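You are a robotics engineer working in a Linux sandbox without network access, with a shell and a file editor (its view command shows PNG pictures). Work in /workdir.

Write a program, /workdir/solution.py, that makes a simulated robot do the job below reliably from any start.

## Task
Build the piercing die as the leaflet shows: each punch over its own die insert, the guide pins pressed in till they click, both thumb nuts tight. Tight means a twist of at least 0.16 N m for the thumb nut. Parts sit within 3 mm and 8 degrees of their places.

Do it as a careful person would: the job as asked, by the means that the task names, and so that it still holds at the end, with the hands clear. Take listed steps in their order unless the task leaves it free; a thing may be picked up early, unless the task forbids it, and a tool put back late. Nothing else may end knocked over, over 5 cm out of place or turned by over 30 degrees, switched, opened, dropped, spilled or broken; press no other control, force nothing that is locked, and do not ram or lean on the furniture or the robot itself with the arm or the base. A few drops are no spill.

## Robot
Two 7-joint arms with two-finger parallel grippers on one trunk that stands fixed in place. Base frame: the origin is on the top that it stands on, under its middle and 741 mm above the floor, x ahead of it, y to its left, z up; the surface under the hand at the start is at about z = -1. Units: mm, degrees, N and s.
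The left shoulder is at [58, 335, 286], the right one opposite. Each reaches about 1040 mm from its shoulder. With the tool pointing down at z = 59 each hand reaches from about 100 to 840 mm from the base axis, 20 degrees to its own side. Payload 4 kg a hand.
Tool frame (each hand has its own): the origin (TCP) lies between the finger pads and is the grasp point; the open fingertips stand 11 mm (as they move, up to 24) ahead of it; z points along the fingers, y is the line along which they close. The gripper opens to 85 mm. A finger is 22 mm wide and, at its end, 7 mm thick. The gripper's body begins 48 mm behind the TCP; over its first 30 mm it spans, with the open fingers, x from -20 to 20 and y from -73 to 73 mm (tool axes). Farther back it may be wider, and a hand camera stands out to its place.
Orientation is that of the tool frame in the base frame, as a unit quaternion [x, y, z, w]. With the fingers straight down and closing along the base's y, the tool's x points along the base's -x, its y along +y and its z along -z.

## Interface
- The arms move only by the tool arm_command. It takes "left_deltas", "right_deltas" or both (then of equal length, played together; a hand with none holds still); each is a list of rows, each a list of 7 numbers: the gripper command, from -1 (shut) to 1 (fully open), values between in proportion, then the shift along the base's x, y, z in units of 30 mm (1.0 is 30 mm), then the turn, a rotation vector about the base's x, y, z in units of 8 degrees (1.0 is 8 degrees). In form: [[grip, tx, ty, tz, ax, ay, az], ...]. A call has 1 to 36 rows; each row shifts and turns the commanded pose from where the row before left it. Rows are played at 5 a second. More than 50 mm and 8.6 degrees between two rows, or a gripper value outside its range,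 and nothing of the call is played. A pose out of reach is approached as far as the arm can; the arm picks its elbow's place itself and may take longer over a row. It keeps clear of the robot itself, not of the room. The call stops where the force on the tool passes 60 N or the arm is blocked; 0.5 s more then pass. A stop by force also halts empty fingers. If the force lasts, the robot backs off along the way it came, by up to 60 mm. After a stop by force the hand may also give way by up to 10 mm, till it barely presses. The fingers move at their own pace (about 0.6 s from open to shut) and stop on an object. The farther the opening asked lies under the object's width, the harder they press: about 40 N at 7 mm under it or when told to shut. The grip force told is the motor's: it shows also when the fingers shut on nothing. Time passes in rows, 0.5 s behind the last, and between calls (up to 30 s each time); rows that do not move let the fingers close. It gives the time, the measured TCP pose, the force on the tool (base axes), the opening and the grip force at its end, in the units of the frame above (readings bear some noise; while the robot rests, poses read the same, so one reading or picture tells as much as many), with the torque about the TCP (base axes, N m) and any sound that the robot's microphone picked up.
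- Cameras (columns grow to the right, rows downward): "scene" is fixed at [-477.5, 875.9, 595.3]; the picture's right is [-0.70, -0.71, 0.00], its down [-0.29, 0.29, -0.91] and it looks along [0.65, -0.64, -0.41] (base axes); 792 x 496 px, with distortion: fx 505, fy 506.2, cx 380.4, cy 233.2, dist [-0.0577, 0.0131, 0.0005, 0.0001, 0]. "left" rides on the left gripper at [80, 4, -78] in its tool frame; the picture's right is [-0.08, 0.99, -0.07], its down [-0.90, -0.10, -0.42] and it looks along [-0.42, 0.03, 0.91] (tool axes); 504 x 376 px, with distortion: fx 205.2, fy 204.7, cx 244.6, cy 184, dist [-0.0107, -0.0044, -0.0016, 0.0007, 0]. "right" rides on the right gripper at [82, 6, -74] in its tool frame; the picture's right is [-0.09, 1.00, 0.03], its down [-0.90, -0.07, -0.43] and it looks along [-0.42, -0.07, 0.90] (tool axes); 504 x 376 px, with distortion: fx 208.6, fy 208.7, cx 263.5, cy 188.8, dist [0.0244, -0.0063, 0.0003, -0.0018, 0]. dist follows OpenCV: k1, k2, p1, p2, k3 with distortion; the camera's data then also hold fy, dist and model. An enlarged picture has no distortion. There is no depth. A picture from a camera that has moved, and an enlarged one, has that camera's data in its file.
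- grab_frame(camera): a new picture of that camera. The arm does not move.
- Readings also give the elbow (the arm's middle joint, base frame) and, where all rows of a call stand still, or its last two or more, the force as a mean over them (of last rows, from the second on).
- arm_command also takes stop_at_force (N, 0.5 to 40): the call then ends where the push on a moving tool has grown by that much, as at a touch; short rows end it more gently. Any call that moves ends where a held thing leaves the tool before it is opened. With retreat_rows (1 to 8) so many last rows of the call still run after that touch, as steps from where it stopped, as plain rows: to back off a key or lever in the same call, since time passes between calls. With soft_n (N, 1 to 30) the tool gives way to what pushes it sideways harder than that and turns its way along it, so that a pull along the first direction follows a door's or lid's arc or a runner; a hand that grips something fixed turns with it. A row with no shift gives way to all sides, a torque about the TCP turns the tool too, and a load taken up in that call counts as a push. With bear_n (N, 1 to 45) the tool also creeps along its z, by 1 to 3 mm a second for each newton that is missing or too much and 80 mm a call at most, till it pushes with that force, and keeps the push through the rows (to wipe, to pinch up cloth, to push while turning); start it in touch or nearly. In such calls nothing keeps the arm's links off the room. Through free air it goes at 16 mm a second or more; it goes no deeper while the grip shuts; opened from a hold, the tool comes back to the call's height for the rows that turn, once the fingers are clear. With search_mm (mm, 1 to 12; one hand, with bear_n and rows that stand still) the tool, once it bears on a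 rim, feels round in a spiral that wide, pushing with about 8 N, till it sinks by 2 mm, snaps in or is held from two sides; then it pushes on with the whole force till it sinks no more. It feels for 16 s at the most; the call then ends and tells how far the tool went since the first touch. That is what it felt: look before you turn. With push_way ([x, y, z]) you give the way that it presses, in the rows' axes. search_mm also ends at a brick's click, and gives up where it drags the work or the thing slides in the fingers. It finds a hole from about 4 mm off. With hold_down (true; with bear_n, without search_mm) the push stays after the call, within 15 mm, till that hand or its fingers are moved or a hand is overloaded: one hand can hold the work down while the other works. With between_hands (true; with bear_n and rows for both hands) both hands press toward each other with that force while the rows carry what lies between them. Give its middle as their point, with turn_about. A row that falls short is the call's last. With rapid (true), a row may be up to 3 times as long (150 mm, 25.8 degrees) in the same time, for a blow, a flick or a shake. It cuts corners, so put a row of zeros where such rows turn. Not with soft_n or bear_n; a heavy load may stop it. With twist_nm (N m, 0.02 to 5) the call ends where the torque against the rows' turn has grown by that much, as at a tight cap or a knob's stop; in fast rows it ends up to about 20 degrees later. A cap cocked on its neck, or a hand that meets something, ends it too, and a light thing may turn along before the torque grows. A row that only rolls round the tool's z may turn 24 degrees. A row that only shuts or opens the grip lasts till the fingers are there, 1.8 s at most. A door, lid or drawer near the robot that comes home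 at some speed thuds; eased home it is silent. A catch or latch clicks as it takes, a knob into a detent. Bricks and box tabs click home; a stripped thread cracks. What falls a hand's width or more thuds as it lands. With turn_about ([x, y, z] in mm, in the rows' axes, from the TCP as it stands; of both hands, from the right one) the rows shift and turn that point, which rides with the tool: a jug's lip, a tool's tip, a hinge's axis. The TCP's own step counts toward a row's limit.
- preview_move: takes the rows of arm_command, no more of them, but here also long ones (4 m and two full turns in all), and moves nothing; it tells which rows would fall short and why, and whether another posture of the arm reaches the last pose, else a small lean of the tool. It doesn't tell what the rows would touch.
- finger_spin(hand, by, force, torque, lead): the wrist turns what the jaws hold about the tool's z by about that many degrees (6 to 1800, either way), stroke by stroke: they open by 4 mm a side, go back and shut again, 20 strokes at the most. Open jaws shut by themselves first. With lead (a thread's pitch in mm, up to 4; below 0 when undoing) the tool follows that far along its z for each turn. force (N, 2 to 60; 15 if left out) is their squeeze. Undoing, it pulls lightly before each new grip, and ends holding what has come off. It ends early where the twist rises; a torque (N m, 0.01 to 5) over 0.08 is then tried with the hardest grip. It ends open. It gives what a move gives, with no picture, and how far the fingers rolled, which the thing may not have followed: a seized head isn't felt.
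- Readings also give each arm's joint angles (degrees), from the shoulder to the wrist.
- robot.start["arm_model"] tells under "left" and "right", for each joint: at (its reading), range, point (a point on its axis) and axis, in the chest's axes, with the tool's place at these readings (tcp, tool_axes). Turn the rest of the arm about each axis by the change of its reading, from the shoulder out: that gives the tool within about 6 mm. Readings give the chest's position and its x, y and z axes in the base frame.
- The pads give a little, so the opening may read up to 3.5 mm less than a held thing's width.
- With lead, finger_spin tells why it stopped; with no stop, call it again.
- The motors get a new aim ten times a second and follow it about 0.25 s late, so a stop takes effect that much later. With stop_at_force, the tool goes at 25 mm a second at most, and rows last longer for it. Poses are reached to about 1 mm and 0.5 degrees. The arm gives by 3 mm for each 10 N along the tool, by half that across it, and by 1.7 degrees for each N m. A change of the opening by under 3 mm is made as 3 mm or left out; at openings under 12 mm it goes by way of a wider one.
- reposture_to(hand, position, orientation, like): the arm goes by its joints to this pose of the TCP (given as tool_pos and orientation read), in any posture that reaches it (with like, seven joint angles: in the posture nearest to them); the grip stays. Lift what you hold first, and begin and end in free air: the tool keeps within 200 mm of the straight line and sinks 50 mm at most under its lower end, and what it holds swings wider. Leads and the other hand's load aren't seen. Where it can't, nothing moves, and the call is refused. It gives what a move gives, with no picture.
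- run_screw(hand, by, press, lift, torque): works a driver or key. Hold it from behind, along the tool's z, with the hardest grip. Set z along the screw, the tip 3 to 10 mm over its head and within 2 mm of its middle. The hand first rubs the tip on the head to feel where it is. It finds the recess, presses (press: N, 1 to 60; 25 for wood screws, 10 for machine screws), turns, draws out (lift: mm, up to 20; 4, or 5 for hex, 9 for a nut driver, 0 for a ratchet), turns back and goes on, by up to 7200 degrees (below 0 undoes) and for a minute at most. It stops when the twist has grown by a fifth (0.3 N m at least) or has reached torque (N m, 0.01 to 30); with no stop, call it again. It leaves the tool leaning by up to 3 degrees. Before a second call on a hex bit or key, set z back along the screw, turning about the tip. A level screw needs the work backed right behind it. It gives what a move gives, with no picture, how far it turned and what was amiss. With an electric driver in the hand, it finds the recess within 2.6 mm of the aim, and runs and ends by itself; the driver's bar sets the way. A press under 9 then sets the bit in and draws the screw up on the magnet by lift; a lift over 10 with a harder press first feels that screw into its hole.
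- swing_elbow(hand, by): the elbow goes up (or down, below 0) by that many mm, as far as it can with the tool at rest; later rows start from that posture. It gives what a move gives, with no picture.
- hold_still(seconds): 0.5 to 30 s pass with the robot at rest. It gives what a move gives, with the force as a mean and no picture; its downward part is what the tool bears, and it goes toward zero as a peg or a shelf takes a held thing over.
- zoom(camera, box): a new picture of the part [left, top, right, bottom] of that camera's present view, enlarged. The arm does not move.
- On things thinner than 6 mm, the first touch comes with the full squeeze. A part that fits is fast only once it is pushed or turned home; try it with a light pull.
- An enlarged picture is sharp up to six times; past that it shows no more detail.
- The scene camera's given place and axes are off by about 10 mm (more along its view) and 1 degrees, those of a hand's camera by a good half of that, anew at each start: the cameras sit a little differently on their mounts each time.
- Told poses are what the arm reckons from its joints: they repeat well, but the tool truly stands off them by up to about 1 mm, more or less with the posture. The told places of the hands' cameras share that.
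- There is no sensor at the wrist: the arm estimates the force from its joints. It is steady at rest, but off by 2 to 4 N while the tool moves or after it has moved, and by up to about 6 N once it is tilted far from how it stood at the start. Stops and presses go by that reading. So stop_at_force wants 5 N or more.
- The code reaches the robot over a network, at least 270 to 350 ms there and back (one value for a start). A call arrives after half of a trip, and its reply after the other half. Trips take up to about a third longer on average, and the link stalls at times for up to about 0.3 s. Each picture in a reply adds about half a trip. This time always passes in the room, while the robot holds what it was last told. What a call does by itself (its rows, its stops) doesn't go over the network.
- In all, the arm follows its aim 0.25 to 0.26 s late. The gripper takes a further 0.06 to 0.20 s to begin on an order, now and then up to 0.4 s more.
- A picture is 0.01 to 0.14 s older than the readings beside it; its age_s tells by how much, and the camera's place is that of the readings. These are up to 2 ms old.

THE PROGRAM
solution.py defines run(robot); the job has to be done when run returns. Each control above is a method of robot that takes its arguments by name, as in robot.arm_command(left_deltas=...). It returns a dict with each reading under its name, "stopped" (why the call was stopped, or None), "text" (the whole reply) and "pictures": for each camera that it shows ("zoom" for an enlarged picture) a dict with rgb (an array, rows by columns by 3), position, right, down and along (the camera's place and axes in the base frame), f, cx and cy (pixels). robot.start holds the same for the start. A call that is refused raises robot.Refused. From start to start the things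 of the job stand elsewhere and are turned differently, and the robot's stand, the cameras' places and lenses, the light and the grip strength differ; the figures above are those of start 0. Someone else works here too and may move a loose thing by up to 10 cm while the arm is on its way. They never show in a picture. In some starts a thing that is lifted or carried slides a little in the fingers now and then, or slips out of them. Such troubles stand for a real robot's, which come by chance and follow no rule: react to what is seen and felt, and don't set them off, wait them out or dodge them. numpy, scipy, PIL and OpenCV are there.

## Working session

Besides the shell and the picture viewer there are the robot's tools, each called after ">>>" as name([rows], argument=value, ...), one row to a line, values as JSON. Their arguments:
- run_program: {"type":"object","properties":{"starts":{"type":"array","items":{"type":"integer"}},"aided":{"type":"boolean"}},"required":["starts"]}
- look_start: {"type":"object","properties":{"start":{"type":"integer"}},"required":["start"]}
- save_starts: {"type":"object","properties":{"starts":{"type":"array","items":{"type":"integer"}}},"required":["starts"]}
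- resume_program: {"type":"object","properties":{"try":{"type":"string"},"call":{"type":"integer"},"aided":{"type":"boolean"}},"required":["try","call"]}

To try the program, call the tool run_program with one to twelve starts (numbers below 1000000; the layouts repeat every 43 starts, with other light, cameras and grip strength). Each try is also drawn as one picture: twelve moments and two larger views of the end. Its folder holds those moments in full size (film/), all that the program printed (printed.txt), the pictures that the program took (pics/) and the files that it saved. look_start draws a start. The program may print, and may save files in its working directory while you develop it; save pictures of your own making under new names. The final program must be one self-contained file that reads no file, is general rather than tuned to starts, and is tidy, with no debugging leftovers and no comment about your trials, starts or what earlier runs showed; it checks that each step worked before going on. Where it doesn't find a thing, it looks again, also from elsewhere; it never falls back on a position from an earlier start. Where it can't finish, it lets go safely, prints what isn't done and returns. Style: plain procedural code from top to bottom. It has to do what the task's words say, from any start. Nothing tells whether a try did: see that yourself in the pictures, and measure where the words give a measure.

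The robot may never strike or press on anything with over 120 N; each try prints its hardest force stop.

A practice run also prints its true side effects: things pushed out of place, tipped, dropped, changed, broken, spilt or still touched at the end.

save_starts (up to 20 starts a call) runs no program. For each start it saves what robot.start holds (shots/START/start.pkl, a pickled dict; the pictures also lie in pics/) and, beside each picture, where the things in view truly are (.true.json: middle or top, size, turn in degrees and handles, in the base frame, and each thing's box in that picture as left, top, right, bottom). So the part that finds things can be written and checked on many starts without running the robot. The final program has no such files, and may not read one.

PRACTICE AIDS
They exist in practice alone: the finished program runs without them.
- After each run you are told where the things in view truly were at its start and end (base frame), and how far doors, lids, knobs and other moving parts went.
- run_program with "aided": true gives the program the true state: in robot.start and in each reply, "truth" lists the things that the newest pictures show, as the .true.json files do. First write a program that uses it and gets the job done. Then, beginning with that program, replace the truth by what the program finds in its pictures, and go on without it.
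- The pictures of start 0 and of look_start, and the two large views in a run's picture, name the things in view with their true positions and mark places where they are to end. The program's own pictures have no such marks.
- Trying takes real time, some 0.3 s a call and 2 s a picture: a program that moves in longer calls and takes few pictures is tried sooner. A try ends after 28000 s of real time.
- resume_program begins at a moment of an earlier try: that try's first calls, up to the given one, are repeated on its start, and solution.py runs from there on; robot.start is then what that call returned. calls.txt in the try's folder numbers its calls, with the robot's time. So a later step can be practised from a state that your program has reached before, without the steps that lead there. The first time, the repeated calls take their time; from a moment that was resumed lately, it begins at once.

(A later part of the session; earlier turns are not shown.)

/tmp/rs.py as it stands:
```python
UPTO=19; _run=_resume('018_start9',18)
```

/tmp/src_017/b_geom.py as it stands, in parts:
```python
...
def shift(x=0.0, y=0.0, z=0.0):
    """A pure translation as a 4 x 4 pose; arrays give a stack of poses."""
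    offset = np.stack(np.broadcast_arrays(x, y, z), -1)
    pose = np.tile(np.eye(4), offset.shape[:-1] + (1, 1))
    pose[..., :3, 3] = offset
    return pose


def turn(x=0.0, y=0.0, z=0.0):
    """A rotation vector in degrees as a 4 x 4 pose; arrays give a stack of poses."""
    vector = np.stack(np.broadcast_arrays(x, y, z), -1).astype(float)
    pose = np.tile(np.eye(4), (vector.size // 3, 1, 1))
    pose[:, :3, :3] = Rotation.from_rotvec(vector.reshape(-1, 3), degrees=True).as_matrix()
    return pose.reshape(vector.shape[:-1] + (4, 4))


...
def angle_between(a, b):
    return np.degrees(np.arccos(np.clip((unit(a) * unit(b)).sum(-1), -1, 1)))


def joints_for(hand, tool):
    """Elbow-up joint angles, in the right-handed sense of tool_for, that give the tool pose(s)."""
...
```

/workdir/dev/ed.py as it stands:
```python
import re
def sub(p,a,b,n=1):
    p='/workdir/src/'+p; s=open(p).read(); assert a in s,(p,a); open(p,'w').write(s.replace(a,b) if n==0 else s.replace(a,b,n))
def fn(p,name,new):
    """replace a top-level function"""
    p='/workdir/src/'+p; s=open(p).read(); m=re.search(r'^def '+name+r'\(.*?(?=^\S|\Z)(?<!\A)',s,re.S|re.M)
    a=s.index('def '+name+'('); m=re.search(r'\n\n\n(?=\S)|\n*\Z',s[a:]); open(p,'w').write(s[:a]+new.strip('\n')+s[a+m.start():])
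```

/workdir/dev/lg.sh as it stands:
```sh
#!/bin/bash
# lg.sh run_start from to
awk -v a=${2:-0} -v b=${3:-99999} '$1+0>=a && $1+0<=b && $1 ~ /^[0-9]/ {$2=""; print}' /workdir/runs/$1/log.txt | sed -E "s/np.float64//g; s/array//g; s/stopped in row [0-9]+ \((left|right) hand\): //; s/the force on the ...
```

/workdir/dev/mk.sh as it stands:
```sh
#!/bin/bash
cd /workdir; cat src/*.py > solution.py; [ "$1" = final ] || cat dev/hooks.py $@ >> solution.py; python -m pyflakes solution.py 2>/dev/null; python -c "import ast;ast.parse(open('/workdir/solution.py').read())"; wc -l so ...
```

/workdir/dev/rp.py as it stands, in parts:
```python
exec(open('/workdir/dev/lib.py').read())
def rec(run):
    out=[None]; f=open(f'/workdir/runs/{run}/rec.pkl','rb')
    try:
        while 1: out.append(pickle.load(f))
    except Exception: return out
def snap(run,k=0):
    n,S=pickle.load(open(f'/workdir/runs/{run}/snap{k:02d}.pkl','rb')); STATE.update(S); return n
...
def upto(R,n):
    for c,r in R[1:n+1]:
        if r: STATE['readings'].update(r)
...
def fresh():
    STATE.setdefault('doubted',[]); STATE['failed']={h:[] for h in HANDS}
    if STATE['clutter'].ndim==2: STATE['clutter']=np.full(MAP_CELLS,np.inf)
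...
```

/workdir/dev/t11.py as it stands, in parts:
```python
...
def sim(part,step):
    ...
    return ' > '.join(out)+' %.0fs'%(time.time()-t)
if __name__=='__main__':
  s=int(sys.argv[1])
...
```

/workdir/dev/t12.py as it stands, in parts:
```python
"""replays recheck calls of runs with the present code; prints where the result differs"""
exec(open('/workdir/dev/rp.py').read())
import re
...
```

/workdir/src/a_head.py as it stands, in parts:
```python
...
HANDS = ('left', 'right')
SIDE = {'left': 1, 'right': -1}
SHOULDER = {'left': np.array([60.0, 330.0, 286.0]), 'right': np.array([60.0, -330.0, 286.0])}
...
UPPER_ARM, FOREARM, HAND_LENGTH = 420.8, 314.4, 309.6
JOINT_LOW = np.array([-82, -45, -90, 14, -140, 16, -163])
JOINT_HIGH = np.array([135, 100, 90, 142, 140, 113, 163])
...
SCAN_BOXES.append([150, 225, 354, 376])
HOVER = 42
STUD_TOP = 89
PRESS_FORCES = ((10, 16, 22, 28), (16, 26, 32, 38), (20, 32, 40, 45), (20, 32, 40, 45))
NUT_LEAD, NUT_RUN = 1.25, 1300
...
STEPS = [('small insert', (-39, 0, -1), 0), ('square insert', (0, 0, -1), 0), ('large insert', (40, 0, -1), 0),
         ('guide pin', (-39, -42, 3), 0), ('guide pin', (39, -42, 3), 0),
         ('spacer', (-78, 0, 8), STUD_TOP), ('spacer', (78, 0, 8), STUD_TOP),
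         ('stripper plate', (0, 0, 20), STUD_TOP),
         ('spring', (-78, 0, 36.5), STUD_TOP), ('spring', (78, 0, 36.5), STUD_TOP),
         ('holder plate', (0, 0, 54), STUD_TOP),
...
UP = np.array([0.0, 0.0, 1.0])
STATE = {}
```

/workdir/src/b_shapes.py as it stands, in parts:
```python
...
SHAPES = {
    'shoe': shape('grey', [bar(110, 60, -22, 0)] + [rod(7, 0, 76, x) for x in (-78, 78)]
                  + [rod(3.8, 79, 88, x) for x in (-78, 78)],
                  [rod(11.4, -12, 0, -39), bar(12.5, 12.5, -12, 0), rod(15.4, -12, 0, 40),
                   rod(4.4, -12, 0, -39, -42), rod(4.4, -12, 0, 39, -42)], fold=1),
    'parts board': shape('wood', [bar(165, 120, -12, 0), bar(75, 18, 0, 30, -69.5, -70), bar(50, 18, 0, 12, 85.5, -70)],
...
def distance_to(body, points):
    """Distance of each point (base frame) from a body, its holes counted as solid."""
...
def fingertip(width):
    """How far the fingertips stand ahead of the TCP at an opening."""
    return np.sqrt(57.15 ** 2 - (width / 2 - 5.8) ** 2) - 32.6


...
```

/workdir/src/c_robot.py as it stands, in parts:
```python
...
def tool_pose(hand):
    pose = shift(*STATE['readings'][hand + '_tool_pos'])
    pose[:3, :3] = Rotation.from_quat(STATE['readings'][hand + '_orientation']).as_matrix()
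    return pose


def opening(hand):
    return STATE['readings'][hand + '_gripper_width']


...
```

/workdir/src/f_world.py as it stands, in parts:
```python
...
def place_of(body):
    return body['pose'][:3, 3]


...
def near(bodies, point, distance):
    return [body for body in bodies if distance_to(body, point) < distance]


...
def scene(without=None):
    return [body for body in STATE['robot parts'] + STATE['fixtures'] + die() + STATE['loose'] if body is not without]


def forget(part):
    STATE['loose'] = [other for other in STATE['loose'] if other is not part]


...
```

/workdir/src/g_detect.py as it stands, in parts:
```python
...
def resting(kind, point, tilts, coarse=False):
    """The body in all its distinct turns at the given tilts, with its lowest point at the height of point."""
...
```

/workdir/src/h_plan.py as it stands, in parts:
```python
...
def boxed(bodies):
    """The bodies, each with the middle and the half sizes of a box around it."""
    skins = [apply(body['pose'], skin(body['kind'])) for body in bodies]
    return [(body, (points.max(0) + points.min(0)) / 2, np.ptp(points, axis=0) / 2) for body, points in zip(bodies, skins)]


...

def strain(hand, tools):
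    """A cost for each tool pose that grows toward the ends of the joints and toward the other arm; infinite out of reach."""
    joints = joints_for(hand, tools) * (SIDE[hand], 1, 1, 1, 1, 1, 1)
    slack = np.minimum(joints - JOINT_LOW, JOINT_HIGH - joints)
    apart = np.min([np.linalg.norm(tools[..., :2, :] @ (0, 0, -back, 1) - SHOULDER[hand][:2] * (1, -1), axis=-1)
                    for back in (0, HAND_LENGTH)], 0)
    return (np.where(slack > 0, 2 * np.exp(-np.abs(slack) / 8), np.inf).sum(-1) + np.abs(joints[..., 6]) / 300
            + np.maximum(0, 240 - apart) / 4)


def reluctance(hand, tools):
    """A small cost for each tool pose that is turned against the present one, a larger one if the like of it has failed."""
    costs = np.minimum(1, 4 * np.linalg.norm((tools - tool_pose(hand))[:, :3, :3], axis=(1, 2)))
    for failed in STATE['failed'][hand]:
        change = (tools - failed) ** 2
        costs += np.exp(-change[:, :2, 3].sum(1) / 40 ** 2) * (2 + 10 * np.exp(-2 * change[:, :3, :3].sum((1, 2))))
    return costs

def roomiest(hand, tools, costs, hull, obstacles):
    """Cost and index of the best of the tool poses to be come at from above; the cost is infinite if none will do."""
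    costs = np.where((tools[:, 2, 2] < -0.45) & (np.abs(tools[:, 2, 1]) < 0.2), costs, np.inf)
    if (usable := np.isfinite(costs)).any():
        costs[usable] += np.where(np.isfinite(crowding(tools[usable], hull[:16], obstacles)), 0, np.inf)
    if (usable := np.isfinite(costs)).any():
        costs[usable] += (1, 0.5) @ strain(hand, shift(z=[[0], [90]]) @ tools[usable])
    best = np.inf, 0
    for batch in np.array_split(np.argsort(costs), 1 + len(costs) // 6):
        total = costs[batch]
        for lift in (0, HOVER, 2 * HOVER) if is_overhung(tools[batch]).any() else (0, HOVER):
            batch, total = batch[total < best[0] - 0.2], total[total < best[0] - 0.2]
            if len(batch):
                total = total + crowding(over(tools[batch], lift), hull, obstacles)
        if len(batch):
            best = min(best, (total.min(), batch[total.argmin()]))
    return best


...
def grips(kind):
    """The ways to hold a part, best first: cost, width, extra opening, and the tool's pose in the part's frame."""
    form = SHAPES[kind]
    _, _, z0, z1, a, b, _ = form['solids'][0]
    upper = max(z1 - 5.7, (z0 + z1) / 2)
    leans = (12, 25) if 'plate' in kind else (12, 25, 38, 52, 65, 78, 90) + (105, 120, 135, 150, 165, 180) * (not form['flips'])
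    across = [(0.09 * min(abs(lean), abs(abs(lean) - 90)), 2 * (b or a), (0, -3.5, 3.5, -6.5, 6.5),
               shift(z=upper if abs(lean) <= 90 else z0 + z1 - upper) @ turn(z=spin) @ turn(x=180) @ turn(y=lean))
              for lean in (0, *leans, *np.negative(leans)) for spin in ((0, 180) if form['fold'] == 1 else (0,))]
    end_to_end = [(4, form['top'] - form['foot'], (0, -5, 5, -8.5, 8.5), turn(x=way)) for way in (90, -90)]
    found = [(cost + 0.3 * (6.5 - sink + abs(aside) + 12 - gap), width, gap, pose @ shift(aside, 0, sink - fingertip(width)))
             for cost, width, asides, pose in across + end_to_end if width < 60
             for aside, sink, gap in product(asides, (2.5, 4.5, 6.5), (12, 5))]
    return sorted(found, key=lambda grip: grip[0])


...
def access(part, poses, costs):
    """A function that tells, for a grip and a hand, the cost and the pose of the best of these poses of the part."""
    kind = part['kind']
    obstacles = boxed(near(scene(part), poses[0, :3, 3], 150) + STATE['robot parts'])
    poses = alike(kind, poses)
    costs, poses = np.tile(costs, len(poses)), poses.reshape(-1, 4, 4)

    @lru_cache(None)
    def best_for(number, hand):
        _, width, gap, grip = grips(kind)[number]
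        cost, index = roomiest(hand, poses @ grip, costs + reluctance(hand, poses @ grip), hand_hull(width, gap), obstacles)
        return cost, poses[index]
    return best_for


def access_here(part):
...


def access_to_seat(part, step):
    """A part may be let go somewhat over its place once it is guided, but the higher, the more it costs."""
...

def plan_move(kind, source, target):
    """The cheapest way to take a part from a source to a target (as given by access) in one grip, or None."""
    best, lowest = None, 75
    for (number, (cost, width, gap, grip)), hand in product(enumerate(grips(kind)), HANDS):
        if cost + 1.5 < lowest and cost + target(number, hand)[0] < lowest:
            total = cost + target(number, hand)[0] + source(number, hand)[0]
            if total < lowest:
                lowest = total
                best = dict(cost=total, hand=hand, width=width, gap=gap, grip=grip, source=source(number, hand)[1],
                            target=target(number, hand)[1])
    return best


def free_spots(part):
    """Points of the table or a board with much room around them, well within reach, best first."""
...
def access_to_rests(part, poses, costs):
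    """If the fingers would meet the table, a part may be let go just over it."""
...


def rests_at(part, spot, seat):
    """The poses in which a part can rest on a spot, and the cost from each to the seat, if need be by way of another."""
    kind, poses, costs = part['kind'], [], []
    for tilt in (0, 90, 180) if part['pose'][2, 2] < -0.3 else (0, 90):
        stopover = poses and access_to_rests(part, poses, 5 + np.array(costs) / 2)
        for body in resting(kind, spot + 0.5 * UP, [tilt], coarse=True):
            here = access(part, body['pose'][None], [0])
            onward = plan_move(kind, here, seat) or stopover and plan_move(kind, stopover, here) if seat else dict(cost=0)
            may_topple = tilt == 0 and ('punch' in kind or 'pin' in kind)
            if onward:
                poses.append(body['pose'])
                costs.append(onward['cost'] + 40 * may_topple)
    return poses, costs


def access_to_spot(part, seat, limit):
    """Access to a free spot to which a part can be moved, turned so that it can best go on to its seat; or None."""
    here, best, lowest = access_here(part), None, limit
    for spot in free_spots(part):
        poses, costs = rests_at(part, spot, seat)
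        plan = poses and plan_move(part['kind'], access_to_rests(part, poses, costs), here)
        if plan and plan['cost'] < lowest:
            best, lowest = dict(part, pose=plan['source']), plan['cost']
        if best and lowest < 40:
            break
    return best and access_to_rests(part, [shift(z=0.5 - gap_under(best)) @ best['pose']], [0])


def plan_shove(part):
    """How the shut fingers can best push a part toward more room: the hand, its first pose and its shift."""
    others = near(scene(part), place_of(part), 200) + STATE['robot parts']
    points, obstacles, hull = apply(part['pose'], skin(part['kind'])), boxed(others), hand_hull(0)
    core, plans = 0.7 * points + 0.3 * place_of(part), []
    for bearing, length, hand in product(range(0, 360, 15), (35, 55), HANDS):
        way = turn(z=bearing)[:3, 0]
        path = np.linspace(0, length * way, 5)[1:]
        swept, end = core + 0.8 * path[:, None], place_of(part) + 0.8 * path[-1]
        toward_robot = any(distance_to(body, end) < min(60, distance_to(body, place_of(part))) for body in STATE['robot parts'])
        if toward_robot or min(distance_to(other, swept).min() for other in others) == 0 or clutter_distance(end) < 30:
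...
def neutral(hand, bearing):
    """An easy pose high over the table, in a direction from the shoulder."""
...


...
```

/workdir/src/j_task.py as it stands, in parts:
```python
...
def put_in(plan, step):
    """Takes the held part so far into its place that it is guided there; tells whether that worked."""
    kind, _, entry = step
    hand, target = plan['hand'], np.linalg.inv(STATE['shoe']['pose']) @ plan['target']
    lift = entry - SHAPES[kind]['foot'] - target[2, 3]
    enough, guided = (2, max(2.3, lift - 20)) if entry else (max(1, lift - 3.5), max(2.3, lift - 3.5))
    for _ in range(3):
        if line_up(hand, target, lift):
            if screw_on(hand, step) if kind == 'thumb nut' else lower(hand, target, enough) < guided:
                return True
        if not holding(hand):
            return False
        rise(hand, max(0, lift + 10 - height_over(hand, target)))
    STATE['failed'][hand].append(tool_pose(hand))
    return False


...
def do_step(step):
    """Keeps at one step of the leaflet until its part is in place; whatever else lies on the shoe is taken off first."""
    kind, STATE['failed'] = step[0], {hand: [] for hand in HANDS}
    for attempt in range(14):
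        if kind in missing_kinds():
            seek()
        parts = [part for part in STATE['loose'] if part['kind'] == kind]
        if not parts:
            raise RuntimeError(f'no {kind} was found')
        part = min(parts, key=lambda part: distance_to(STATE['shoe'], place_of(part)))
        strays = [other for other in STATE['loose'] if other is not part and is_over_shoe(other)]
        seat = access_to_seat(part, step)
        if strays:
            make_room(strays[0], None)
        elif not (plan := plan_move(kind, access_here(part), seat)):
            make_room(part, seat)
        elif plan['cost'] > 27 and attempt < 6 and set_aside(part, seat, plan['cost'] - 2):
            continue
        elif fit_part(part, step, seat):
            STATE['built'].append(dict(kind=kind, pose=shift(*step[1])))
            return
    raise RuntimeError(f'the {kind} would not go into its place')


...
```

View /workdir/runs/022_start10/film.png

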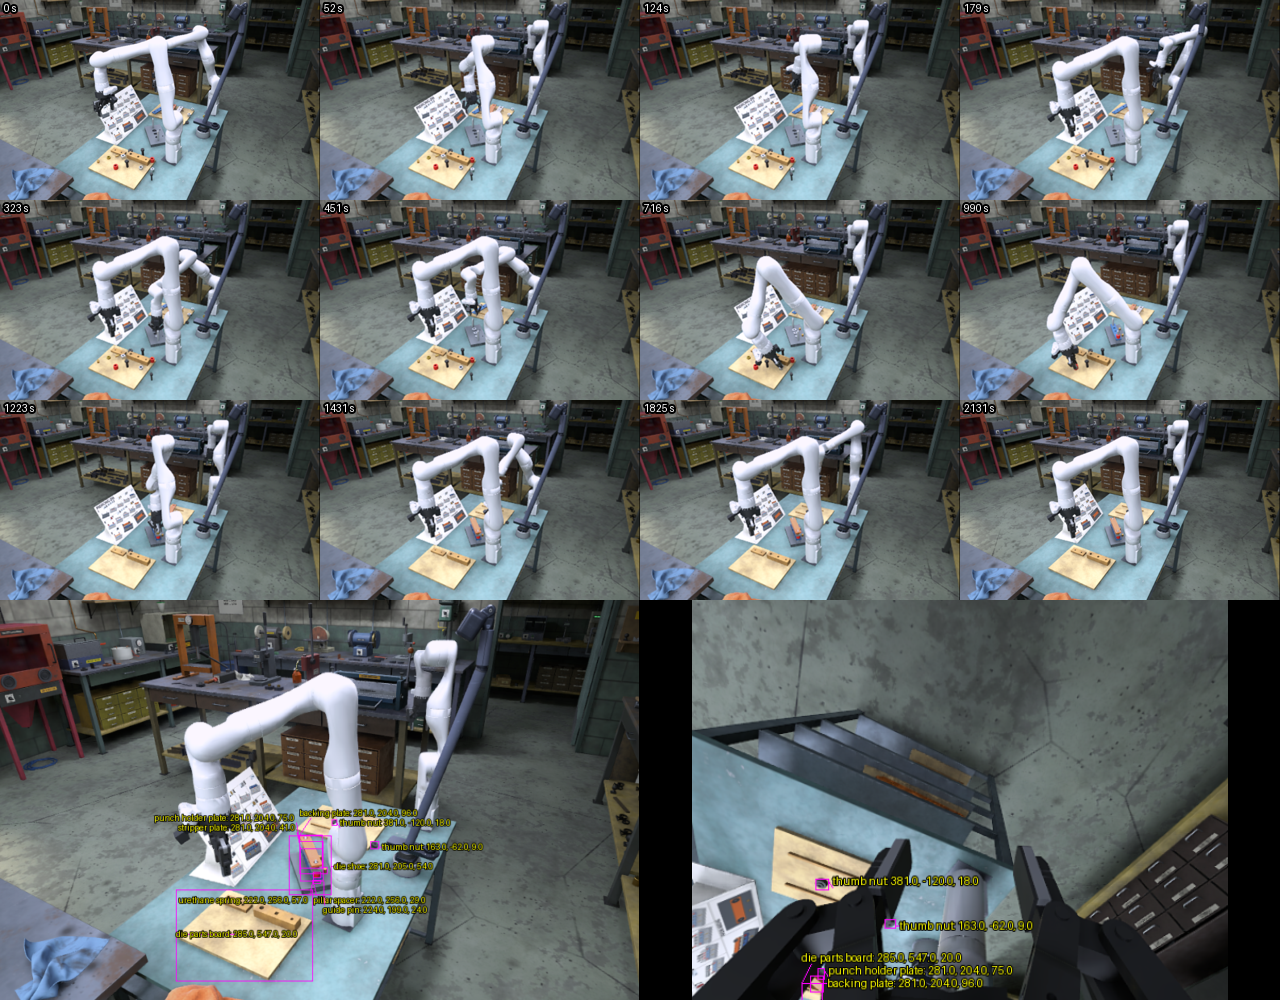

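```bash
cd /workdir; cat > /tmp/e.py <<'E'
exec(open('/workdir/dev/ed.py').read())
sub('f_world','''def forget(part):''','''def surroundings(part, point):
    """What the hand may meet when it holds the part at a point: the larger a thing, the farther off it counts."""
    return [body for body in scene(part) if distance_to(body, point) < 130 + SHAPES[body['kind']]['extent']]


def forget(part):''')
sub('h_plan',"boxed(near(scene(part), poses[0, :3, 3], 150) + STATE['robot parts'])","boxed(surroundings(part, poses[0, :3, 3]))")
sub('h_plan',"near(scene(part), place_of(part), 200) + STATE['robot parts']","surroundings(part, place_of(part))")
fn('h_plan','strain','''def strain(hand, tools):
    """A cost for each tool pose that grows toward the ends of the joints and toward the other arm.

    It is infinite out of reach, and where the forearm would meet a fixture.
    """
    joints = joints_for(hand, tools)
    slack = np.minimum(joints * (SIDE[hand], 1, 1, 1, 1, 1, 1) - JOINT_LOW, JOINT_HIGH - joints * (SIDE[hand], 1, 1, 1, 1, 1, 1))
    wrist = tools[..., :3, :] @ (0, 0, -HAND_LENGTH, 1)
    elbow = SHOULDER[hand] + UPPER_ARM * (turn(z=joints[..., 0]) @ turn(y=joints[..., 1]))[..., :3, 2]
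    apart = np.linalg.norm(np.array([tools[..., :2, 3], wrist[..., :2]]) - SHOULDER[hand][:2] * (1, -1), axis=-1).min(0)
    costs = (np.where(slack > 0, 2 * np.exp(-np.abs(slack) / 8), np.inf).sum(-1) + np.abs(joints[..., 6]) / 300
             + np.maximum(0, 240 - apart) / 4)
    for body in STATE['fixtures']:
        if body['kind'] == 'leaflet':
            costs = np.where(distance_to(body, np.linspace(wrist, elbow, 6)).min(0) > 70, costs, np.inf)
    return costs
''')
sub('h_plan','''def plan_move(kind, source, target):
    """The cheapest way to take a part from a source to a target (as given by access) in one grip, or None."""
    best, lowest = None, 75
''','''def plan_move(kind, source, target, limit=COST_LIMIT):
    """The cheapest way to take a part from a source to a target (as given by access) in one grip, or None."""
    best, lowest = None, limit
''')
sub('h_plan','''access_to_rests(part, poses, 5 + np.array(costs) / 2)''','''access_to_rests(part, poses, np.add(costs, 5))''')
sub('h_plan','''            onward = plan_move(kind, here, seat) or stopover and plan_move(kind, stopover, here) if seat else dict(cost=0)
''','''            onward = plan_move(kind, here, seat) if seat else dict(cost=0)
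            onward = onward or stopover and plan_move(kind, stopover, here, COST_LIMIT + max(costs))
''')
sub('h_plan','''        plan = poses and plan_move(part['kind'], access_to_rests(part, poses, costs), here)
        if plan and plan['cost'] < lowest:
''','''        plan = poses and plan_move(part['kind'], access_to_rests(part, poses, costs), here, min(lowest, COST_LIMIT + max(costs)))
        if plan:
''')
sub('a_head','HOVER = 42\n','HOVER = 42\nCOST_LIMIT = 75\n')
sub('j_task','for attempt in range(14)','for attempt in range(20)')
E
python /tmp/e.py; cat dev/rs.sh; cat dev/t10.py | head -30
cat > /tmp/a.py <<'E'
import sys; sys.path.insert(0,'/workdir/dev')
exec(open('/workdir/dev/rp.py').read())
def desc(p): return '%s c%.0f w%.0f gap%d tilt %d>%d'%(p['hand'],p['cost'],p['width'],p['gap'],angle_between((p['source']@p['grip'])[:3,2],-UP),angle_between((p['target']@p['grip'])[:3,2],-UP))+' at %s'%p['target'][:2,3].round()
src=open('/workdir/dev/t11.py').read(); exec(src[src.index('def sim'):src.index("if __name__")])
run,k,n,pos=eval(sys.argv[1])
R=rec(run); snap(run,k); upto(R,n); fresh()
part=min([p for p in STATE['loose'] if p['kind']=='thumb nut'],key=lambda p:distance_to(STATE['shoe'],place_of(p)))
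part['pose']=shift(*pos)@turn(x=180)
print(sim(part,STEPS[k]))
E
cd dev; for a in "'022_start10',17,800,(174.8,58.4,4.9)" "'022_start10',17,818,(379.6,-120,16)" "'022_start13',18,989,(260.9,-49.1,0)" "'022_start13',18,1015,(340,0,0)"; do python /tmp/a.py "$a" & done; wait; nproc
```

```text
#!/bin/bash
# rs.sh run k upto [extra files]: builds a solution.py that resumes at step k
cd /workdir; echo "UPTO=$3; _run=_resume('$1',$2)" > /tmp/rs.py; dev/mk.sh dev/res.py /tmp/rs.py $4
n=$(python -c "
import pickle;print(pickle.load(open('runs/$1/snap%02d.pkl'%$2,'rb'))[0])")
r=$(awk -v n=$n '/REFUSED/ && $1+0<n' runs/$1/log.txt | wc -l); t=$(awk -v n=$n '$1==n{print $2; exit}' runs/$1/log.txt); echo "n $n refused $r time $t"; grep -B1 -A1 " $t s" runs/$1/calls.txt
from lib import *
def settool(h,T): STATE['readings'][h+'_tool_pos']=T[:3,3]; STATE['readings'][h+'_orientation']=Rotation.from_matrix(T[:3,:3]).as_quat(); STATE['readings'][h+'_gripper_width']=30
def desc(p):
    g=p['grip']; return '%s c%.0f b%.0f/%.0f g%d'%(p['hand'][0],p['cost'],angle_between((p['source']@g)[:3,2],-UP),angle_between((p['target']@g)[:3,2],-UP),p['gap'])
if __name__=='__main__':
  for s in [int(a) for a in sys.argv[1:]]:
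    STATE.update(pickle.load(open(f'world{s}.pkl','rb'))); STATE['readings']={}; STATE['failed']={h:[] for h in HANDS}
    for h in HANDS: settool(h,neutral(h,60*SIDE[h]))
    out=[]; t0=time.time()
    for step in STEPS:
        P=[p for p in STATE['loose'] if p['kind']==step[0]]
        if P:
            t=time.time(); seat=access_to_seat(P[0],step); p=plan_move(step[0],access_here(P[0]),seat)
            if p: d=desc(p)+' r%.0f'%(p['target'][2,3]-STATE['shoe']['pose'][2,3]-step[1][2])
            else:
                g=access_to_spot(P[0],seat); q=g and plan_move(step[0],access_here(P[0]),g); d='SHOVE %s %s'%(place_of(P[0]).round(),plan_shove(P[0])[2]) if g is None else 'via %s %d %s'%(q['target'][:2,3].round(),angle_between(q['target'][:3,2],UP),desc(q))
            if not p or p['cost']>19 or time.time()-t>5: out.append('%s %s %.0fs'%(step[0],d,time.time()-t))
            forget(P[0])
        STATE['built'].append(dict(kind=step[0],pose=shift(*step[1])))
    print(s,round(time.time()-t0),'s:',' | '.join(out),flush=True)
Still running in the background as job /tmp/bash_jobs.1000/955b08c5c86f (pid 8889).Traceback (most recent call last):
  File "/tmp/e.py", line 2, in <module>
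    sub('f_world','''def forget(part):''','''def surroundings(part, point):
    ~~~^^^^^^^^^^^^^^^^^^^^^^^^^^^^^^^^^^^^^^^^^^^^^^^^^^^^^^^^^^^^^^^^^^^^
        """What the hand may meet when it holds the part at a point: the larger a thing, the farther off it counts."""
        ^^^^^^^^^^^^^^^^^^^^^^^^^^^^^^^^^^^^^^^^^^^^^^^^^^^^^^^^^^^^^^^^^^^^^^^^^^^^^^^^^^^^^^^^^^^^^^^^^^^^^^^^^^^^^^
    ...<2 lines>...
    
    
    def forget(part):''')
    ^^^^^^^^^^^^^^^^^^^^^
  File "<string>", line 3, in sub
FileNotFoundError: [Errno 2] No such file or directory: '/workdir/src/f_world'
```

```bash
kill -- -$(cat /tmp/bash_jobs.1000/955b08c5c86f/pid); cd /workdir; cat dev/ed.py; nproc; sed -i -E "s/(sub|fn)\('([a-j]_[a-z]+)'/\1('\2.py'/" /tmp/e.py; python /tmp/e.py; cd dev; time timeout 400 python /tmp/a.py "'022_start13',18,1015,(340,0,0)"
```

```text
import re
def sub(p,a,b,n=1):
    p='/workdir/src/'+p; s=open(p).read(); assert a in s,(p,a); open(p,'w').write(s.replace(a,b) if n==0 else s.replace(a,b,n))
def fn(p,name,new):
    """replace a top-level function"""
    p='/workdir/src/'+p; s=open(p).read(); m=re.search(r'^def '+name+r'\(.*?(?=^\S|\Z)(?<!\A)',s,re.S|re.M)
    a=s.index('def '+name+'('); m=re.search(r'\n\n\n(?=\S)|\n*\Z',s[a:]); open(p,'w').write(s[:a]+new.strip('\n')+s[a+m.start():])
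2
via t180 +0 right c11 w29 gap12 tilt 0>0 at [340.   0.] > via t180 +0 right c11 w29 gap12 tilt 0>0 at [340.   0.] > via t180 +0 right c11 w29 gap12 tilt 0>0 at [340.   0.] > via t180 +0 right c11 w29 gap12 tilt 0>0 at [340.   0.] > via t180 +0 right c11 w29 gap12 tilt 0>0 at [340.   0.] 328s
real	5m28.267s
user	5m27.292s
sys	0m1.056s
```

```bash
cd /workdir/dev; head -8 /tmp/a.py > /tmp/b.py; cat >> /tmp/b.py <<'E'
import cProfile
seat=access_to_seat(part,STEPS[k]); spot=free_spots(part)[0]; print(spot)
pr=cProfile.Profile(); pr.enable()
poses,costs=rests_at(part,spot,seat)
for p,c in zip(poses,costs):
    q=plan_move(part['kind'],access_to_rests(part,[p],[0]),access_here(part),150)
    print(p[:3,2].round(2),p[2,3],round(c,1),q and desc(q),q and (np.linalg.inv(q['grip'])[:3,3],q['source'][2,3]))
pr.disable(); import pstats; pstats.Stats(pr).sort_stats('cumtime').print_stats(12)
E
python /tmp/b.py "'022_start13',18,1015,(340,0,0)" | cut -c1-170; grep -n -A22 "^def resting" ../src/g_detect.py
```

```text
[220.     0.    -6.99]
[0. 0. 1.] 0.5053280223580874 5.4 None None
[0.92 0.38 0.  ] 8.055328022358088 21.4 None None
[-0.38  0.92  0.  ] 8.055328022358088 67.5 None None
[-0.38 -0.92  0.  ] 8.055328022358086 54.4 None None
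[ 0.38 -0.92  0.  ] 8.055328022358088 21.7 None None
[ 0.92 -0.38  0.  ] 8.055328022358088 21.4 None None
[ 0.  0. -1.] 0.5053280223580892 103.8 right c13 w29 gap12 tilt 0>0 at [340.   0.] (array([ 0.  , -0.  , 19.38]), np.float64(0.5053280223580892))
         23426875 function calls (23426841 primitive calls) in 30.926 seconds

   Ordered by: cumulative time
   List reduced from 229 to 12 due to restriction <12>

   ncalls  tottime  percall  cumtime  percall filename:lineno(function)
       26    0.073    0.003   30.868    1.187 /workdir/src/h_plan.py:153(plan_move)
    29485    0.198    0.000   30.336    0.001 /workdir/src/h_plan.py:128(best_for)
    29485    1.457    0.000   28.955    0.001 /workdir/src/h_plan.py:74(roomiest)
        1    0.005    0.005   20.616   20.616 /workdir/src/h_plan.py:186(rests_at)
    27043    6.289    0.000   11.347    0.000 /workdir/src/h_plan.py:28(crowding)
   193645    6.256    0.000   10.772    0.000 /workdir/src/b_shapes.py:93(distance_to)
   171215    0.834    0.000   10.572    0.000 /workdir/src/f_world.py:55(is_overhung)
     9741    0.434    0.000    3.559    0.000 /workdir/src/h_plan.py:47(strain)


76:def resting(kind, point, tilts, coarse=False):
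77-    """The body in all its distinct turns at the given tilts, with its lowest point at the height of point."""
78-    form = SHAPES[kind]
79-    step, roll_step = (45, 45) if coarse else (240 / form['extent'], 240 / form['solids'][0][4])
80-    rolls = 360 / form['fold'] * fractions(360 / form['fold'], roll_step) if form['fold'] else [0]
81-    poses = []
82-    for tilt in tilts:
83-        if tilt % 180 == 0 and (tilt == 0 or not form['flips']):
84-            poses += list(turn(z=rolls) @ turn(y=tilt))
85-        elif 'plate' not in kind and (tilt <= 90 or not form['flips']):
86-            span = 180 if tilt == 90 and form['flips'] else 360
87-            poses += list(turn(z=span * fractions(span, step if tilt == 90 else 1.6 * step)) @ turn(y=tilt))
88-    return [dict(kind=kind, pose=shift(*point - apply(pose, skin(kind))[:, 2].min() * UP) @ pose) for pose in poses]
89-
90-
91-def lean_of(body):
92-    """By how many degrees a body is off standing or lying."""
93-    return (angle_between(body['pose'][:3, 2], UP) + 45) % 90 - 45
94-
95-
96-def levelled(body):
97-    """A body that all but stands or lies is taken to do so exactly."""
98-    if abs(lean_of(body)) > 90 / SHAPES[body['kind']]['extent']:
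```

```bash
cd /workdir/dev; head -8 /tmp/a.py > /tmp/b.py; cat >> /tmp/b.py <<'E'
here=access_here(part); print(free_spots(part))
spot=free_spots(part)[0]
P=[b['pose'] for b in resting('thumb nut',spot+0.5*UP,[90],coarse=True)]
rest=access_to_rests(part,P,[0]*len(P))
for i,(c,w,gap,g) in enumerate(grips('thumb nut')):
    a=angle_between(g[:3,2],UP)
    if 25<a<70 and gap==12:
        r=[round(f(i,h)[0]) if np.isfinite(f(i,h)[0]) else None for f in (here,rest) for h in HANDS]
        if r[0] or r[1] or (abs(a-30)<1 and c>5): print(round(a),round(c,1),(g@shift(z=fingertip(w)))[:3,3].round(1),r)
E
python /tmp/b.py "'022_start13',18,1015,(340,0,0)" | cut -c1-170
```

```text
[array([220.  ,   0.  ,  -6.99]), array([340.  ,   0.  ,  -6.99]), array([220.  , 180.  ,   3.52]), array([340.  , 180.  ,   3.53])]
30 5.4 [3.2 0.  7.6] [None, None, None, None]
30 5.4 [-3.2  0.   7.6] [None, None, None, None]
30 6.0 [2.2 0.  5.9] [None, None, None, None]
30 6.0 [-2.2  0.   5.9] [None, None, None, None]
30 6.4 [6.3 0.  5.9] [None, None, None, None]
30 6.4 [0.2 0.  9.4] [None, None, None, None]
30 6.4 [-0.2  0.   9.4] [None, None, None, None]
30 6.4 [-6.3  0.   5.9] [None, None, None, None]
30 6.6 [1.2 0.  4.2] [None, None, None, None]
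30 6.6 [-1.2  0.   4.2] [None, None, None, None]
30 7.0 [5.3 0.  4.1] [None, None, None, None]
30 7.0 [-0.8  0.   7.6] [None, None, None, None]
30 7.0 [0.8 0.  7.6] [None, None, None, None]
30 7.0 [-5.3  0.   4.1] [None, None, None, None]
30 7.3 [8.9 0.  4.4] [None, None, None, None]
30 7.3 [-2.4  0.  10.9] [None, None, None, None]
30 7.4 [ 2.4  0.  10.9] [None, None, None, None]
30 7.4 [-8.9  0.   4.4] [None, None, None, None]
30 7.6 [4.3 0.  2.4] [None, None, None, None]
30 7.6 [-1.8  0.   5.9] [None, None, None, None]
30 7.6 [1.8 0.  5.9] [None, None, None, None]
30 7.6 [-4.3  0.   2.4] [None, None, None, None]
30 7.9 [7.9 0.  2.6] [None, None, None, None]
30 7.9 [-3.4  0.   9.1] [None, None, None, None]
30 8.0 [3.4 0.  9.1] [None, None, None, None]
30 8.0 [-7.9  0.   2.6] [None, None, None, None]
30 8.5 [ 6.9 -0.   0.9] [11, 11, None, None]
30 8.5 [-4.4  0.   7.4] [None, None, None, None]
30 8.5 [4.4 0.  7.4] [None, None, None, None]
30 8.5 [-6.9 -0.   0.9] [12, 12, None, None]
```

```bash
cd /workdir; cat > /tmp/e.py <<'E'
exec(open('/workdir/dev/ed.py').read())
sub('h_plan.py','''    for batch in np.array_split(np.argsort(costs), 1 + len(costs) // 6):
        total = costs[batch]
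''','''    for batch in np.array_split(np.argsort(costs), 1 + len(costs) // 6) if usable.any() else ():
        total = costs[batch]
        if total[0] >= best[0] - 0.2:
            break
''')
sub('h_plan.py','''2 * (b or a), (0, -3.5, 3.5, -6.5, 6.5),
''','''2 * (b or a),
               (0, -3.5, 3.5, -6.5, 6.5) + (-8.5, 8.5) * (kind == 'thumb nut' and abs(lean) > 90),
''')
E
python /tmp/e.py; cd dev;  for a in "'022_start10',17,800,(174.8,58.4,4.9)" "'022_start13',18,1015,(340,0,0)"; do timeout 280 python /tmp/a.py "$a" & done; wait;  for a in  "'022_start10',17,818,(379.6,-120,16)" "'022_start13',18,989,(260.9,-49.1,0)" ; do timeout 280 python /tmp/a.py "$a" & done; wait
```

```text
Traceback (most recent call last):
  File "/tmp/a.py", line 9, in <module>
    print(sim(part,STEPS[k]))
          ~~~^^^^^^^^^^^^^^^
  File "<string>", line 4, in sim
  File "/workdir/src/h_plan.py", line 159, in plan_move
    for (number, (cost, width, gap, grip)), hand in product(enumerate(grips(kind)), HANDS):
                                                                      ~~~~~^^^^^^
  File "/workdir/src/h_plan.py", line 103, in grips
    (0, -3.5, 3.5, -6.5, 6.5) + (-8.5, 8.5) * (kind == 'thumb nut' and abs(lean) > 90),
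                                ~~~~~~~~~~~~^~~~~~~~~~~~~~~~~~~~~~~~~~~~~~~~~~~~~~~~~~
TypeError: can't multiply sequence by non-int of type 'numpy.bool'
Traceback (most recent call last):
  File "/tmp/a.py", line 9, in <module>
    print(sim(part,STEPS[k]))
          ~~~^^^^^^^^^^^^^^^
  File "<string>", line 4, in sim
  File "/workdir/src/h_plan.py", line 159, in plan_move
    for (number, (cost, width, gap, grip)), hand in product(enumerate(grips(kind)), HANDS):
                                                                      ~~~~~^^^^^^
  File "/workdir/src/h_plan.py", line 103, in grips
    (0, -3.5, 3.5, -6.5, 6.5) + (-8.5, 8.5) * (kind == 'thumb nut' and abs(lean) > 90),
                                ~~~~~~~~~~~~^~~~~~~~~~~~~~~~~~~~~~~~~~~~~~~~~~~~~~~~~~
TypeError: can't multiply sequence by non-int of type 'numpy.bool'
Traceback (most recent call last):
  File "/tmp/a.py", line 9, in <module>
    print(sim(part,STEPS[k]))
          ~~~^^^^^^^^^^^^^^^
  File "<string>", line 4, in sim
  File "/workdir/src/h_plan.py", line 159, in plan_move
    for (number, (cost, width, gap, grip)), hand in product(enumerate(grips(kind)), HANDS):
                                                                      ~~~~~^^^^^^
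  File "/workdir/src/h_plan.py", line 103, in grips
    (0, -3.5, 3.5, -6.5, 6.5) + (-8.5, 8.5) * (kind == 'thumb nut' and abs(lean) > 90),
                                ~~~~~~~~~~~~^~~~~~~~~~~~~~~~~~~~~~~~~~~~~~~~~~~~~~~~~~
TypeError: can't multiply sequence by non-int of type 'numpy.bool'
Traceback (most recent call last):
  File "/tmp/a.py", line 9, in <module>
    print(sim(part,STEPS[k]))
          ~~~^^^^^^^^^^^^^^^
  File "<string>", line 4, in sim
  File "/workdir/src/h_plan.py", line 159, in plan_move
    for (number, (cost, width, gap, grip)), hand in product(enumerate(grips(kind)), HANDS):
                                                                      ~~~~~^^^^^^
  File "/workdir/src/h_plan.py", line 103, in grips
    (0, -3.5, 3.5, -6.5, 6.5) + (-8.5, 8.5) * (kind == 'thumb nut' and abs(lean) > 90),
                                ~~~~~~~~~~~~^~~~~~~~~~~~~~~~~~~~~~~~~~~~~~~~~~~~~~~~~~
TypeError: can't multiply sequence by non-int of type 'numpy.bool'
```

```bash
cd /workdir; cat > /tmp/e.py <<'E'
exec(open('/workdir/dev/ed.py').read())
sub('h_plan.py',"(0, -3.5, 3.5, -6.5, 6.5) + (-8.5, 8.5) * (kind == 'thumb nut' and abs(lean) > 90),","(0, -3.5, 3.5, -6.5, 6.5) + ((-8.5, 8.5) if abs(lean) > 90 else ()),")
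E
python /tmp/e.py; cd dev;  for a in "'022_start10',17,800,(174.8,58.4,4.9)" "'022_start13',18,1015,(340,0,0)"; do timeout 280 python /tmp/a.py "$a" 2>&1 | tail -1 & done; wait;  for a in  "'022_start10',17,818,(379.6,-120,16)" "'022_start13',18,989,(260.9,-49.1,0)" ; do timeout 280 python /tmp/a.py "$a" 2>&1 | tail -1 & done; wait
```

```text
via t90 +0 right c13 w29 gap12 tilt 60>30 at [400.  40.] > via t0 +0 left c12 w29 gap12 tilt 52>38 at [220.  40.] > right c26 w29 gap12 tilt 0>0 at [222. 255.] 69s
via t90 +4 left c24 w29 gap12 tilt 45>45 at [340.   0.] > via t0 +0 left c13 w29 gap12 tilt 38>52 at [220.   0.] > right c5 w29 gap12 tilt 0>0 at [ 260. -235.] 71s
via t90 +0 left c13 w29 gap12 tilt 60>30 at [340.   0.] > via t0 +0 left c13 w29 gap12 tilt 38>52 at [220.   0.] > right c5 w29 gap12 tilt 0>0 at [ 260. -235.] 49s
via t90 +0 right c14 w29 gap12 tilt 60>30 at [400.  40.] > via t0 +0 left c12 w29 gap12 tilt 52>38 at [220.  40.] > right c26 w29 gap12 tilt 0>0 at [222. 255.] 70s
```

```bash
cd /workdir; cat dev/res.py; dev/rs.sh 022_start13 18 19; awk '$1==989||$1==1015{print $1,$2}' runs/022_start13/log.txt | uniq; grep -c REFUSED runs/022_start13/log.txt runs/022_start10/log.txt; sed -n '1013,1017p' runs/022_start13/calls.txt | cut -c1-100;  awk '$1==818{print $1,$2}' runs/022_start10/log.txt | uniq;  sed -n '816,819p' runs/022_start10/calls.txt | cut -c1-100
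```

```text
# resume from a snapshot
def _resume(run_name,k):
    def f(robot):
        cv2.setNumThreads(1)
        n,S=_pk.load(open(f'/workdir/runs/{run_name}/snap{k:02d}.pkl','rb')); STATE.update(clicks=0); STATE.update(S); STATE['robot']=robot; STATE['readings'].update(robot.start); _D['n']=n
        for step in STEPS[k:UPTO]: do_step(step)
    return f
1958 solution.py
n 905 refused 0 time 1928.1
904 1926.2 s arm_command
905 1928.1 s arm_command
906 1949.2 s reposture_to
989 2098.4
1015 2190.4
runs/022_start13/log.txt:0
runs/022_start10/log.txt:1
1013 2186.7 s arm_command
1014 2188.6 s arm_command
1015 2190.4 s arm_command
1016 2222.6 s arm_command
1017 2229.1 s reposture_to
818 1585.8
816 1584.0 s arm_command
817 1585.8 s arm_command
818 1618.2 s arm_command
819 1623.3 s reposture_to
```

```bash
cd /workdir; python - <<'E'
s=open('dev/res.py').read()
s=s.replace("_D['n']=n\n","_D['n']=n\n        STATE['aim']={h:tool_pose(h) for h in HANDS}; STATE['grip']={h:opening(h) for h in HANDS}; STATE['busy']=max(HANDS,key=lambda h:np.linalg.norm((tool_pose(h)-neutral(h,60*SIDE[h]))[:3,3]))\n")
open('dev/res.py','w').write(s)
E
dev/rs.sh 022_start13 18 19
```

```text
1959 solution.py
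n 905 refused 0 time 1928.1
904 1926.2 s arm_command
905 1928.1 s arm_command
906 1949.2 s reposture_to
```

>>> resume_program(try="022_start13", call=1015, aided=true)

```text
start 13: the program ran to its end; ended at 2790 s after 173 calls; force stops 0; side effects: none; picture: runs/023_start13/film.png
truly, at the start (base frame, mm): die shoe middle [329.0, -200.0, 48.0], turned -153.0 degrees; small round die insert middle [179.0, 148.0, 16.0], turned -32.0 degrees; small round piercing punch middle [185.0, 270.0, 32.0], turned 170.0 degrees; square die insert middle [277.0, 183.0, 16.0], turned 26.0 degrees; square piercing punch middle [325.0, 169.0, 32.0], turned -87.0 degrees; large round die insert middle [339.0, 63.0, 16.0], turned -118.0 degrees; large round piercing punch middle [254.0, 25.0, 20.0], turned 85.0 degrees; pillar spacer middle [121.0, 181.0, 1.0], turned -67.0 degrees; urethane spring middle [435.0, 207.0, 18.0], turned -150.0 degrees; pillar collar middle [95.0, -552.0, 0.0], turned -92.0 degrees; urethane spring middle [403.0, 271.0, 18.0], turned -140.0 degrees; pillar collar middle [156.0, -459.0, 12.0], turned -6.0 degrees; stripper plate middle [427.0, -500.0, 17.0], turned 81.0 degrees; punch holder plate middle [249.0, -525.0, 18.0], turned -89.0 degrees; backing plate middle [333.0, -526.0, 17.0], turned -74.0 degrees; guide pin middle [494.0, 84.0, 12.0], turned 109.0 degrees
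truly, at the end (base frame, mm): die shoe middle [329.0, -200.0, 48.0], turned -153.0 degrees; square die insert middle [329.0, -200.0, 14.0], turned 27.0 degrees; square piercing punch middle [329.0, -200.0, 60.0], turned -153.0 degrees; large round die insert middle [293.0, -218.0, 14.0], turned -1.0 degrees; large round piercing punch middle [294.0, -218.0, 60.0], turned 83.0 degrees; urethane spring middle [398.0, -164.0, 52.0], turned -157.0 degrees; urethane spring middle [260.0, -235.0, 52.0], turned -66.0 degrees; stripper plate middle [329.0, -200.0, 35.0], turned -153.0 degrees; punch holder plate middle [329.0, -200.0, 69.0], turned -153.0 degrees; backing plate middle [328.0, -200.0, 91.0], turned -153.0 degrees; guide pin middle [345.0, -145.0, 18.0], turned 76.0 degrees; thumb nut middle [259.0, -235.0, 102.0], turned -48.0 degrees; guide pin middle [275.0, -180.0, 18.0], turned 29.0 degrees; thumb nut middle [398.0, -165.0, 102.0], turned -51.0 degrees; orange t-shirt middle [210.0, 505.0, 34.0], its own corners (two of the hem, then the upper outer ends) [[101.0, 505.0, 1.0], [228.0, 517.0, -5.0], [114.0, 401.0, 4.0], [133.0, 573.0, -6.0]], the middle of its top edge [329.0, 485.0, -1.0], 13% lying open; die plates board middle [311.0, -513.0, 3.0], turned -87.0 degrees
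```

```bash
cd /workdir; dev/lg.sh 023_start13 | grep -v "> put_down\|< put_down\|< set_aside\|locate_shoe\|> seek\|< seek\|> set_aside" | cut -c1-150
```

```text
905 > do_step (thumb nut (78 0 87) 89)
905 access_to_spot <thumb nut [174.0 -565.1 10.3 h0.5] m0.79/516> fn inf -> fn cpu13
911 recheck (v911) -> False <thumb nut [174.0 -565.1 10.3 h0.5] m0.79/516>
911 < pick_up -> None cpu1
936 find_parts (v914 v922 v930) (thumb nut) (-6.0 -785.1) (354.0 -345.1) 0.5 -> ([ 351. -737.1 41. ] [ 204. -746.1 41. ] [ -3. -734.1 41. ]) missing [
960 find_parts (v938 v946 v954) (thumb nut) (219.1 -384.8) (579.1 55.2) 0.5 -> () missing []
960 > fit_part <thumb nut [341.0 -0.8 -0.0 h-0.4] m0.57/369> (thumb nut (78 0 87) 89) fn
964 recheck (v964) -> True <thumb nut [339.7 0.0 0.0 t180.0 h-3.2] m0.80/268>
964 < pick_up -> None
964 < fit_part -> False
964 access_to_spot <thumb nut [339.7 0.0 0.0 t180.0 h-3.2] m0.80/268> fn inf -> fn cpu51
970 recheck (v970) -> True <thumb nut [340.5 0.7 -0.0 t180.0 h-3.1] m0.75/211>
972 . arm {saf8} [348.2 4.7 18.8] F [0.1 0.5 1.8] w 41.6
973 recheck (v970 v973) -> True <thumb nut [340.4 0.9 -0.0 t180.0 h23.6] m0.78/420>
976 . arm {} [347.9 5.2 60.9] F [0.2 1.9 1.7] w 0.0 the held thing left the tool
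978 < pick_up -> None cpu3
1003 find_parts (v980 v988 v997) (thumb nut) (160.4 -219.1) (520.4 220.9) 0.5 -> () missing []
1003 > fit_part <thumb nut [340.1 1.4 -0.0 h0.4] m0.55/562> (thumb nut (78 0 87) 89) fn
1007 recheck (v1007) -> True <thumb nut [339.2 1.2 0.0 t180.0 h-0.7] m0.81/268>
1007 < pick_up -> None
1007 < fit_part -> False
1007 access_to_spot <thumb nut [339.2 1.2 0.0 t180.0 h-0.7] m0.81/268> fn inf -> fn cpu53
1013 recheck (v1013) -> True <thumb nut [339.7 1.2 0.0 t180.0 h2.7] m0.73/213>
1015 . arm {saf8} [337.3 -7.5 17.8] F [-0.8 -3.2 0.5] w 41.1
1016 recheck (v1013 v1016) -> True <thumb nut [339.8 1.1 0.0 t180.0 h-100.5] m0.77/423>
1019 < pick_up -> <plan left c28.9 w29 gap12 grip[-7.1 -0.0 20.0 t45.0 h-180.0] target[340.0 0.0 12.1 t90.0 h-157.8]> cpu4
1023 check_grip left -> True <thumb nut [-6.7 -0.7 19.7 t43.6 h179.9] m0.78/201>
1025 check_grip left -> True <thumb nut [-6.7 -0.5 19.7 t43.6 h180.0] m0.69/196>
1026 . arm {saf6} [322.6 -7.2 18.0] F [0.1 -1.5 -0.9] w 29.6
1028 access_to_spot <thumb nut [340.3 -0.5 9.3 t90.1 h62.4] m0.69/196> fn inf -> fn cpu17
1034 recheck (v1034) -> True <thumb nut [337.9 2.4 7.6 t90.0 h-68.1] m0.85/165>
1036 . arm {saf8} [354.6 9.1 22.8] F [2.3 -1.6 -0.2] w 41.6
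1037 recheck (v1034 v1037) -> True <thumb nut [338.0 2.3 7.7 t90.0 h-67.9] m0.86/331>
1040 < pick_up -> <plan right c10.7 w29 gap12 grip[-5.1 -0.0 22.6 t128.0 h-0.0] target[220.0 0.0 0.5 h180.0]> cpu4
1044 check_grip right -> True <thumb nut [-5.3 -0.1 22.7 t128.1 h-0.1] m0.76/141>
1046 check_grip right -> True <thumb nut [-5.3 -0.1 22.7 t128.1 h-0.1] m0.76/141>
1047 . arm {saf6} [234.6 0.4 18.0] F [4.1 -2.4 2.9] w 29.9
1049 > fit_part <thumb nut [220.0 0.3 -0.2 t0.1 h-179.9] m0.76/141> (thumb nut (78 0 87) 89) fn
1054 recheck (v1054) -> True <thumb nut [219.2 -0.2 0.0 h174.7] m0.88/166>
1056 . arm {saf8} [219.4 -0.1 19.5] F [2.1 -0.8 -0.5] w 40.8
1057 recheck (v1054 v1057) -> True <thumb nut [219.2 -0.2 0.1 h71.4] m0.87/327>
1060 < pick_up -> <plan right c5.3 w29 gap12 grip[0.0 -0.0 19.4 t180.0 h-0.0] target[259.9 -235.7 101.5 h27.4]> cpu2
1063 check_grip right -> True <thumb nut [-0.1 0.2 19.6 t180.0 h0.1] m0.84/105>
1064 shoe v1064 True <shoe [329.8 -199.7 15.2 h-153.1] m0.91/468>
1066 check_grip right -> True <thumb nut [-0.4 0.2 19.6 t180.0 h0.1] m0.80/105>
1067 shoe v1067 True <shoe [329.6 -199.9 15.5 h-153.1] m0.92/403>
1068 > screw_on right (thumb nut (78 0 87) 89)
1069 . arm {saf6} [260.3 -234.8 130.0] F [2.4 -0.2 -0.4] w 28.9 TOUCH
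1070 . arm {saf6} [260.3 -234.8 130.0] F [2.4 -0.5 -0.1] w 28.9 TOUCH
1071 . fin {'by': 1800 'torque': 0.25} [259.4 -235.4 125.9] F [1.8 0.3 -1.6] w 43.7 fingers rolled: 890.0 strokes: 6
1072 . fin {'by': 1800 'torque': 0.25} [259.5 -235.1 122.3] F [2.0 0.3 -2.1] w 43.7 fingers rolled: 890.0 strokes: 6
1073 . fin {'by': 1800 'torque': 0.25} [259.9 -235.8 120.5] F [1.8 0.5 -1.6] w 43.7 fingers rolled: 355.0 strokes: 5 stopped: the twist at the wrist r
1073 spin right 1800 5 -> (the twist at the wrist rose to the torque asked for 2135.0)
1074 . fin {'by': 90 'torque': 0.4} [259.8 -235.6 119.2] F [1.9 -0.3 -1.4] w 44.5 fingers rolled: 31.0 strokes: 2 stopped: the twist at the wrist rose
1074 spin right 90 2 -> (the twist at the wrist rose to the torque asked for 31.0)
1075 shoe v1075 True <shoe [329.5 -199.7 15.2 h-153.2] m0.82/817>
1076 seen_in_place (thumb nut (78 0 87) 89) 10 -> <thumb nut [78.3 -0.1 87.7 t0.4 h-2.0] m0.90/162> TRUE
1076 < screw_on -> True
1078 < fit_part -> True cpu4
1078 END cpu 172 MB 200 built 19
```

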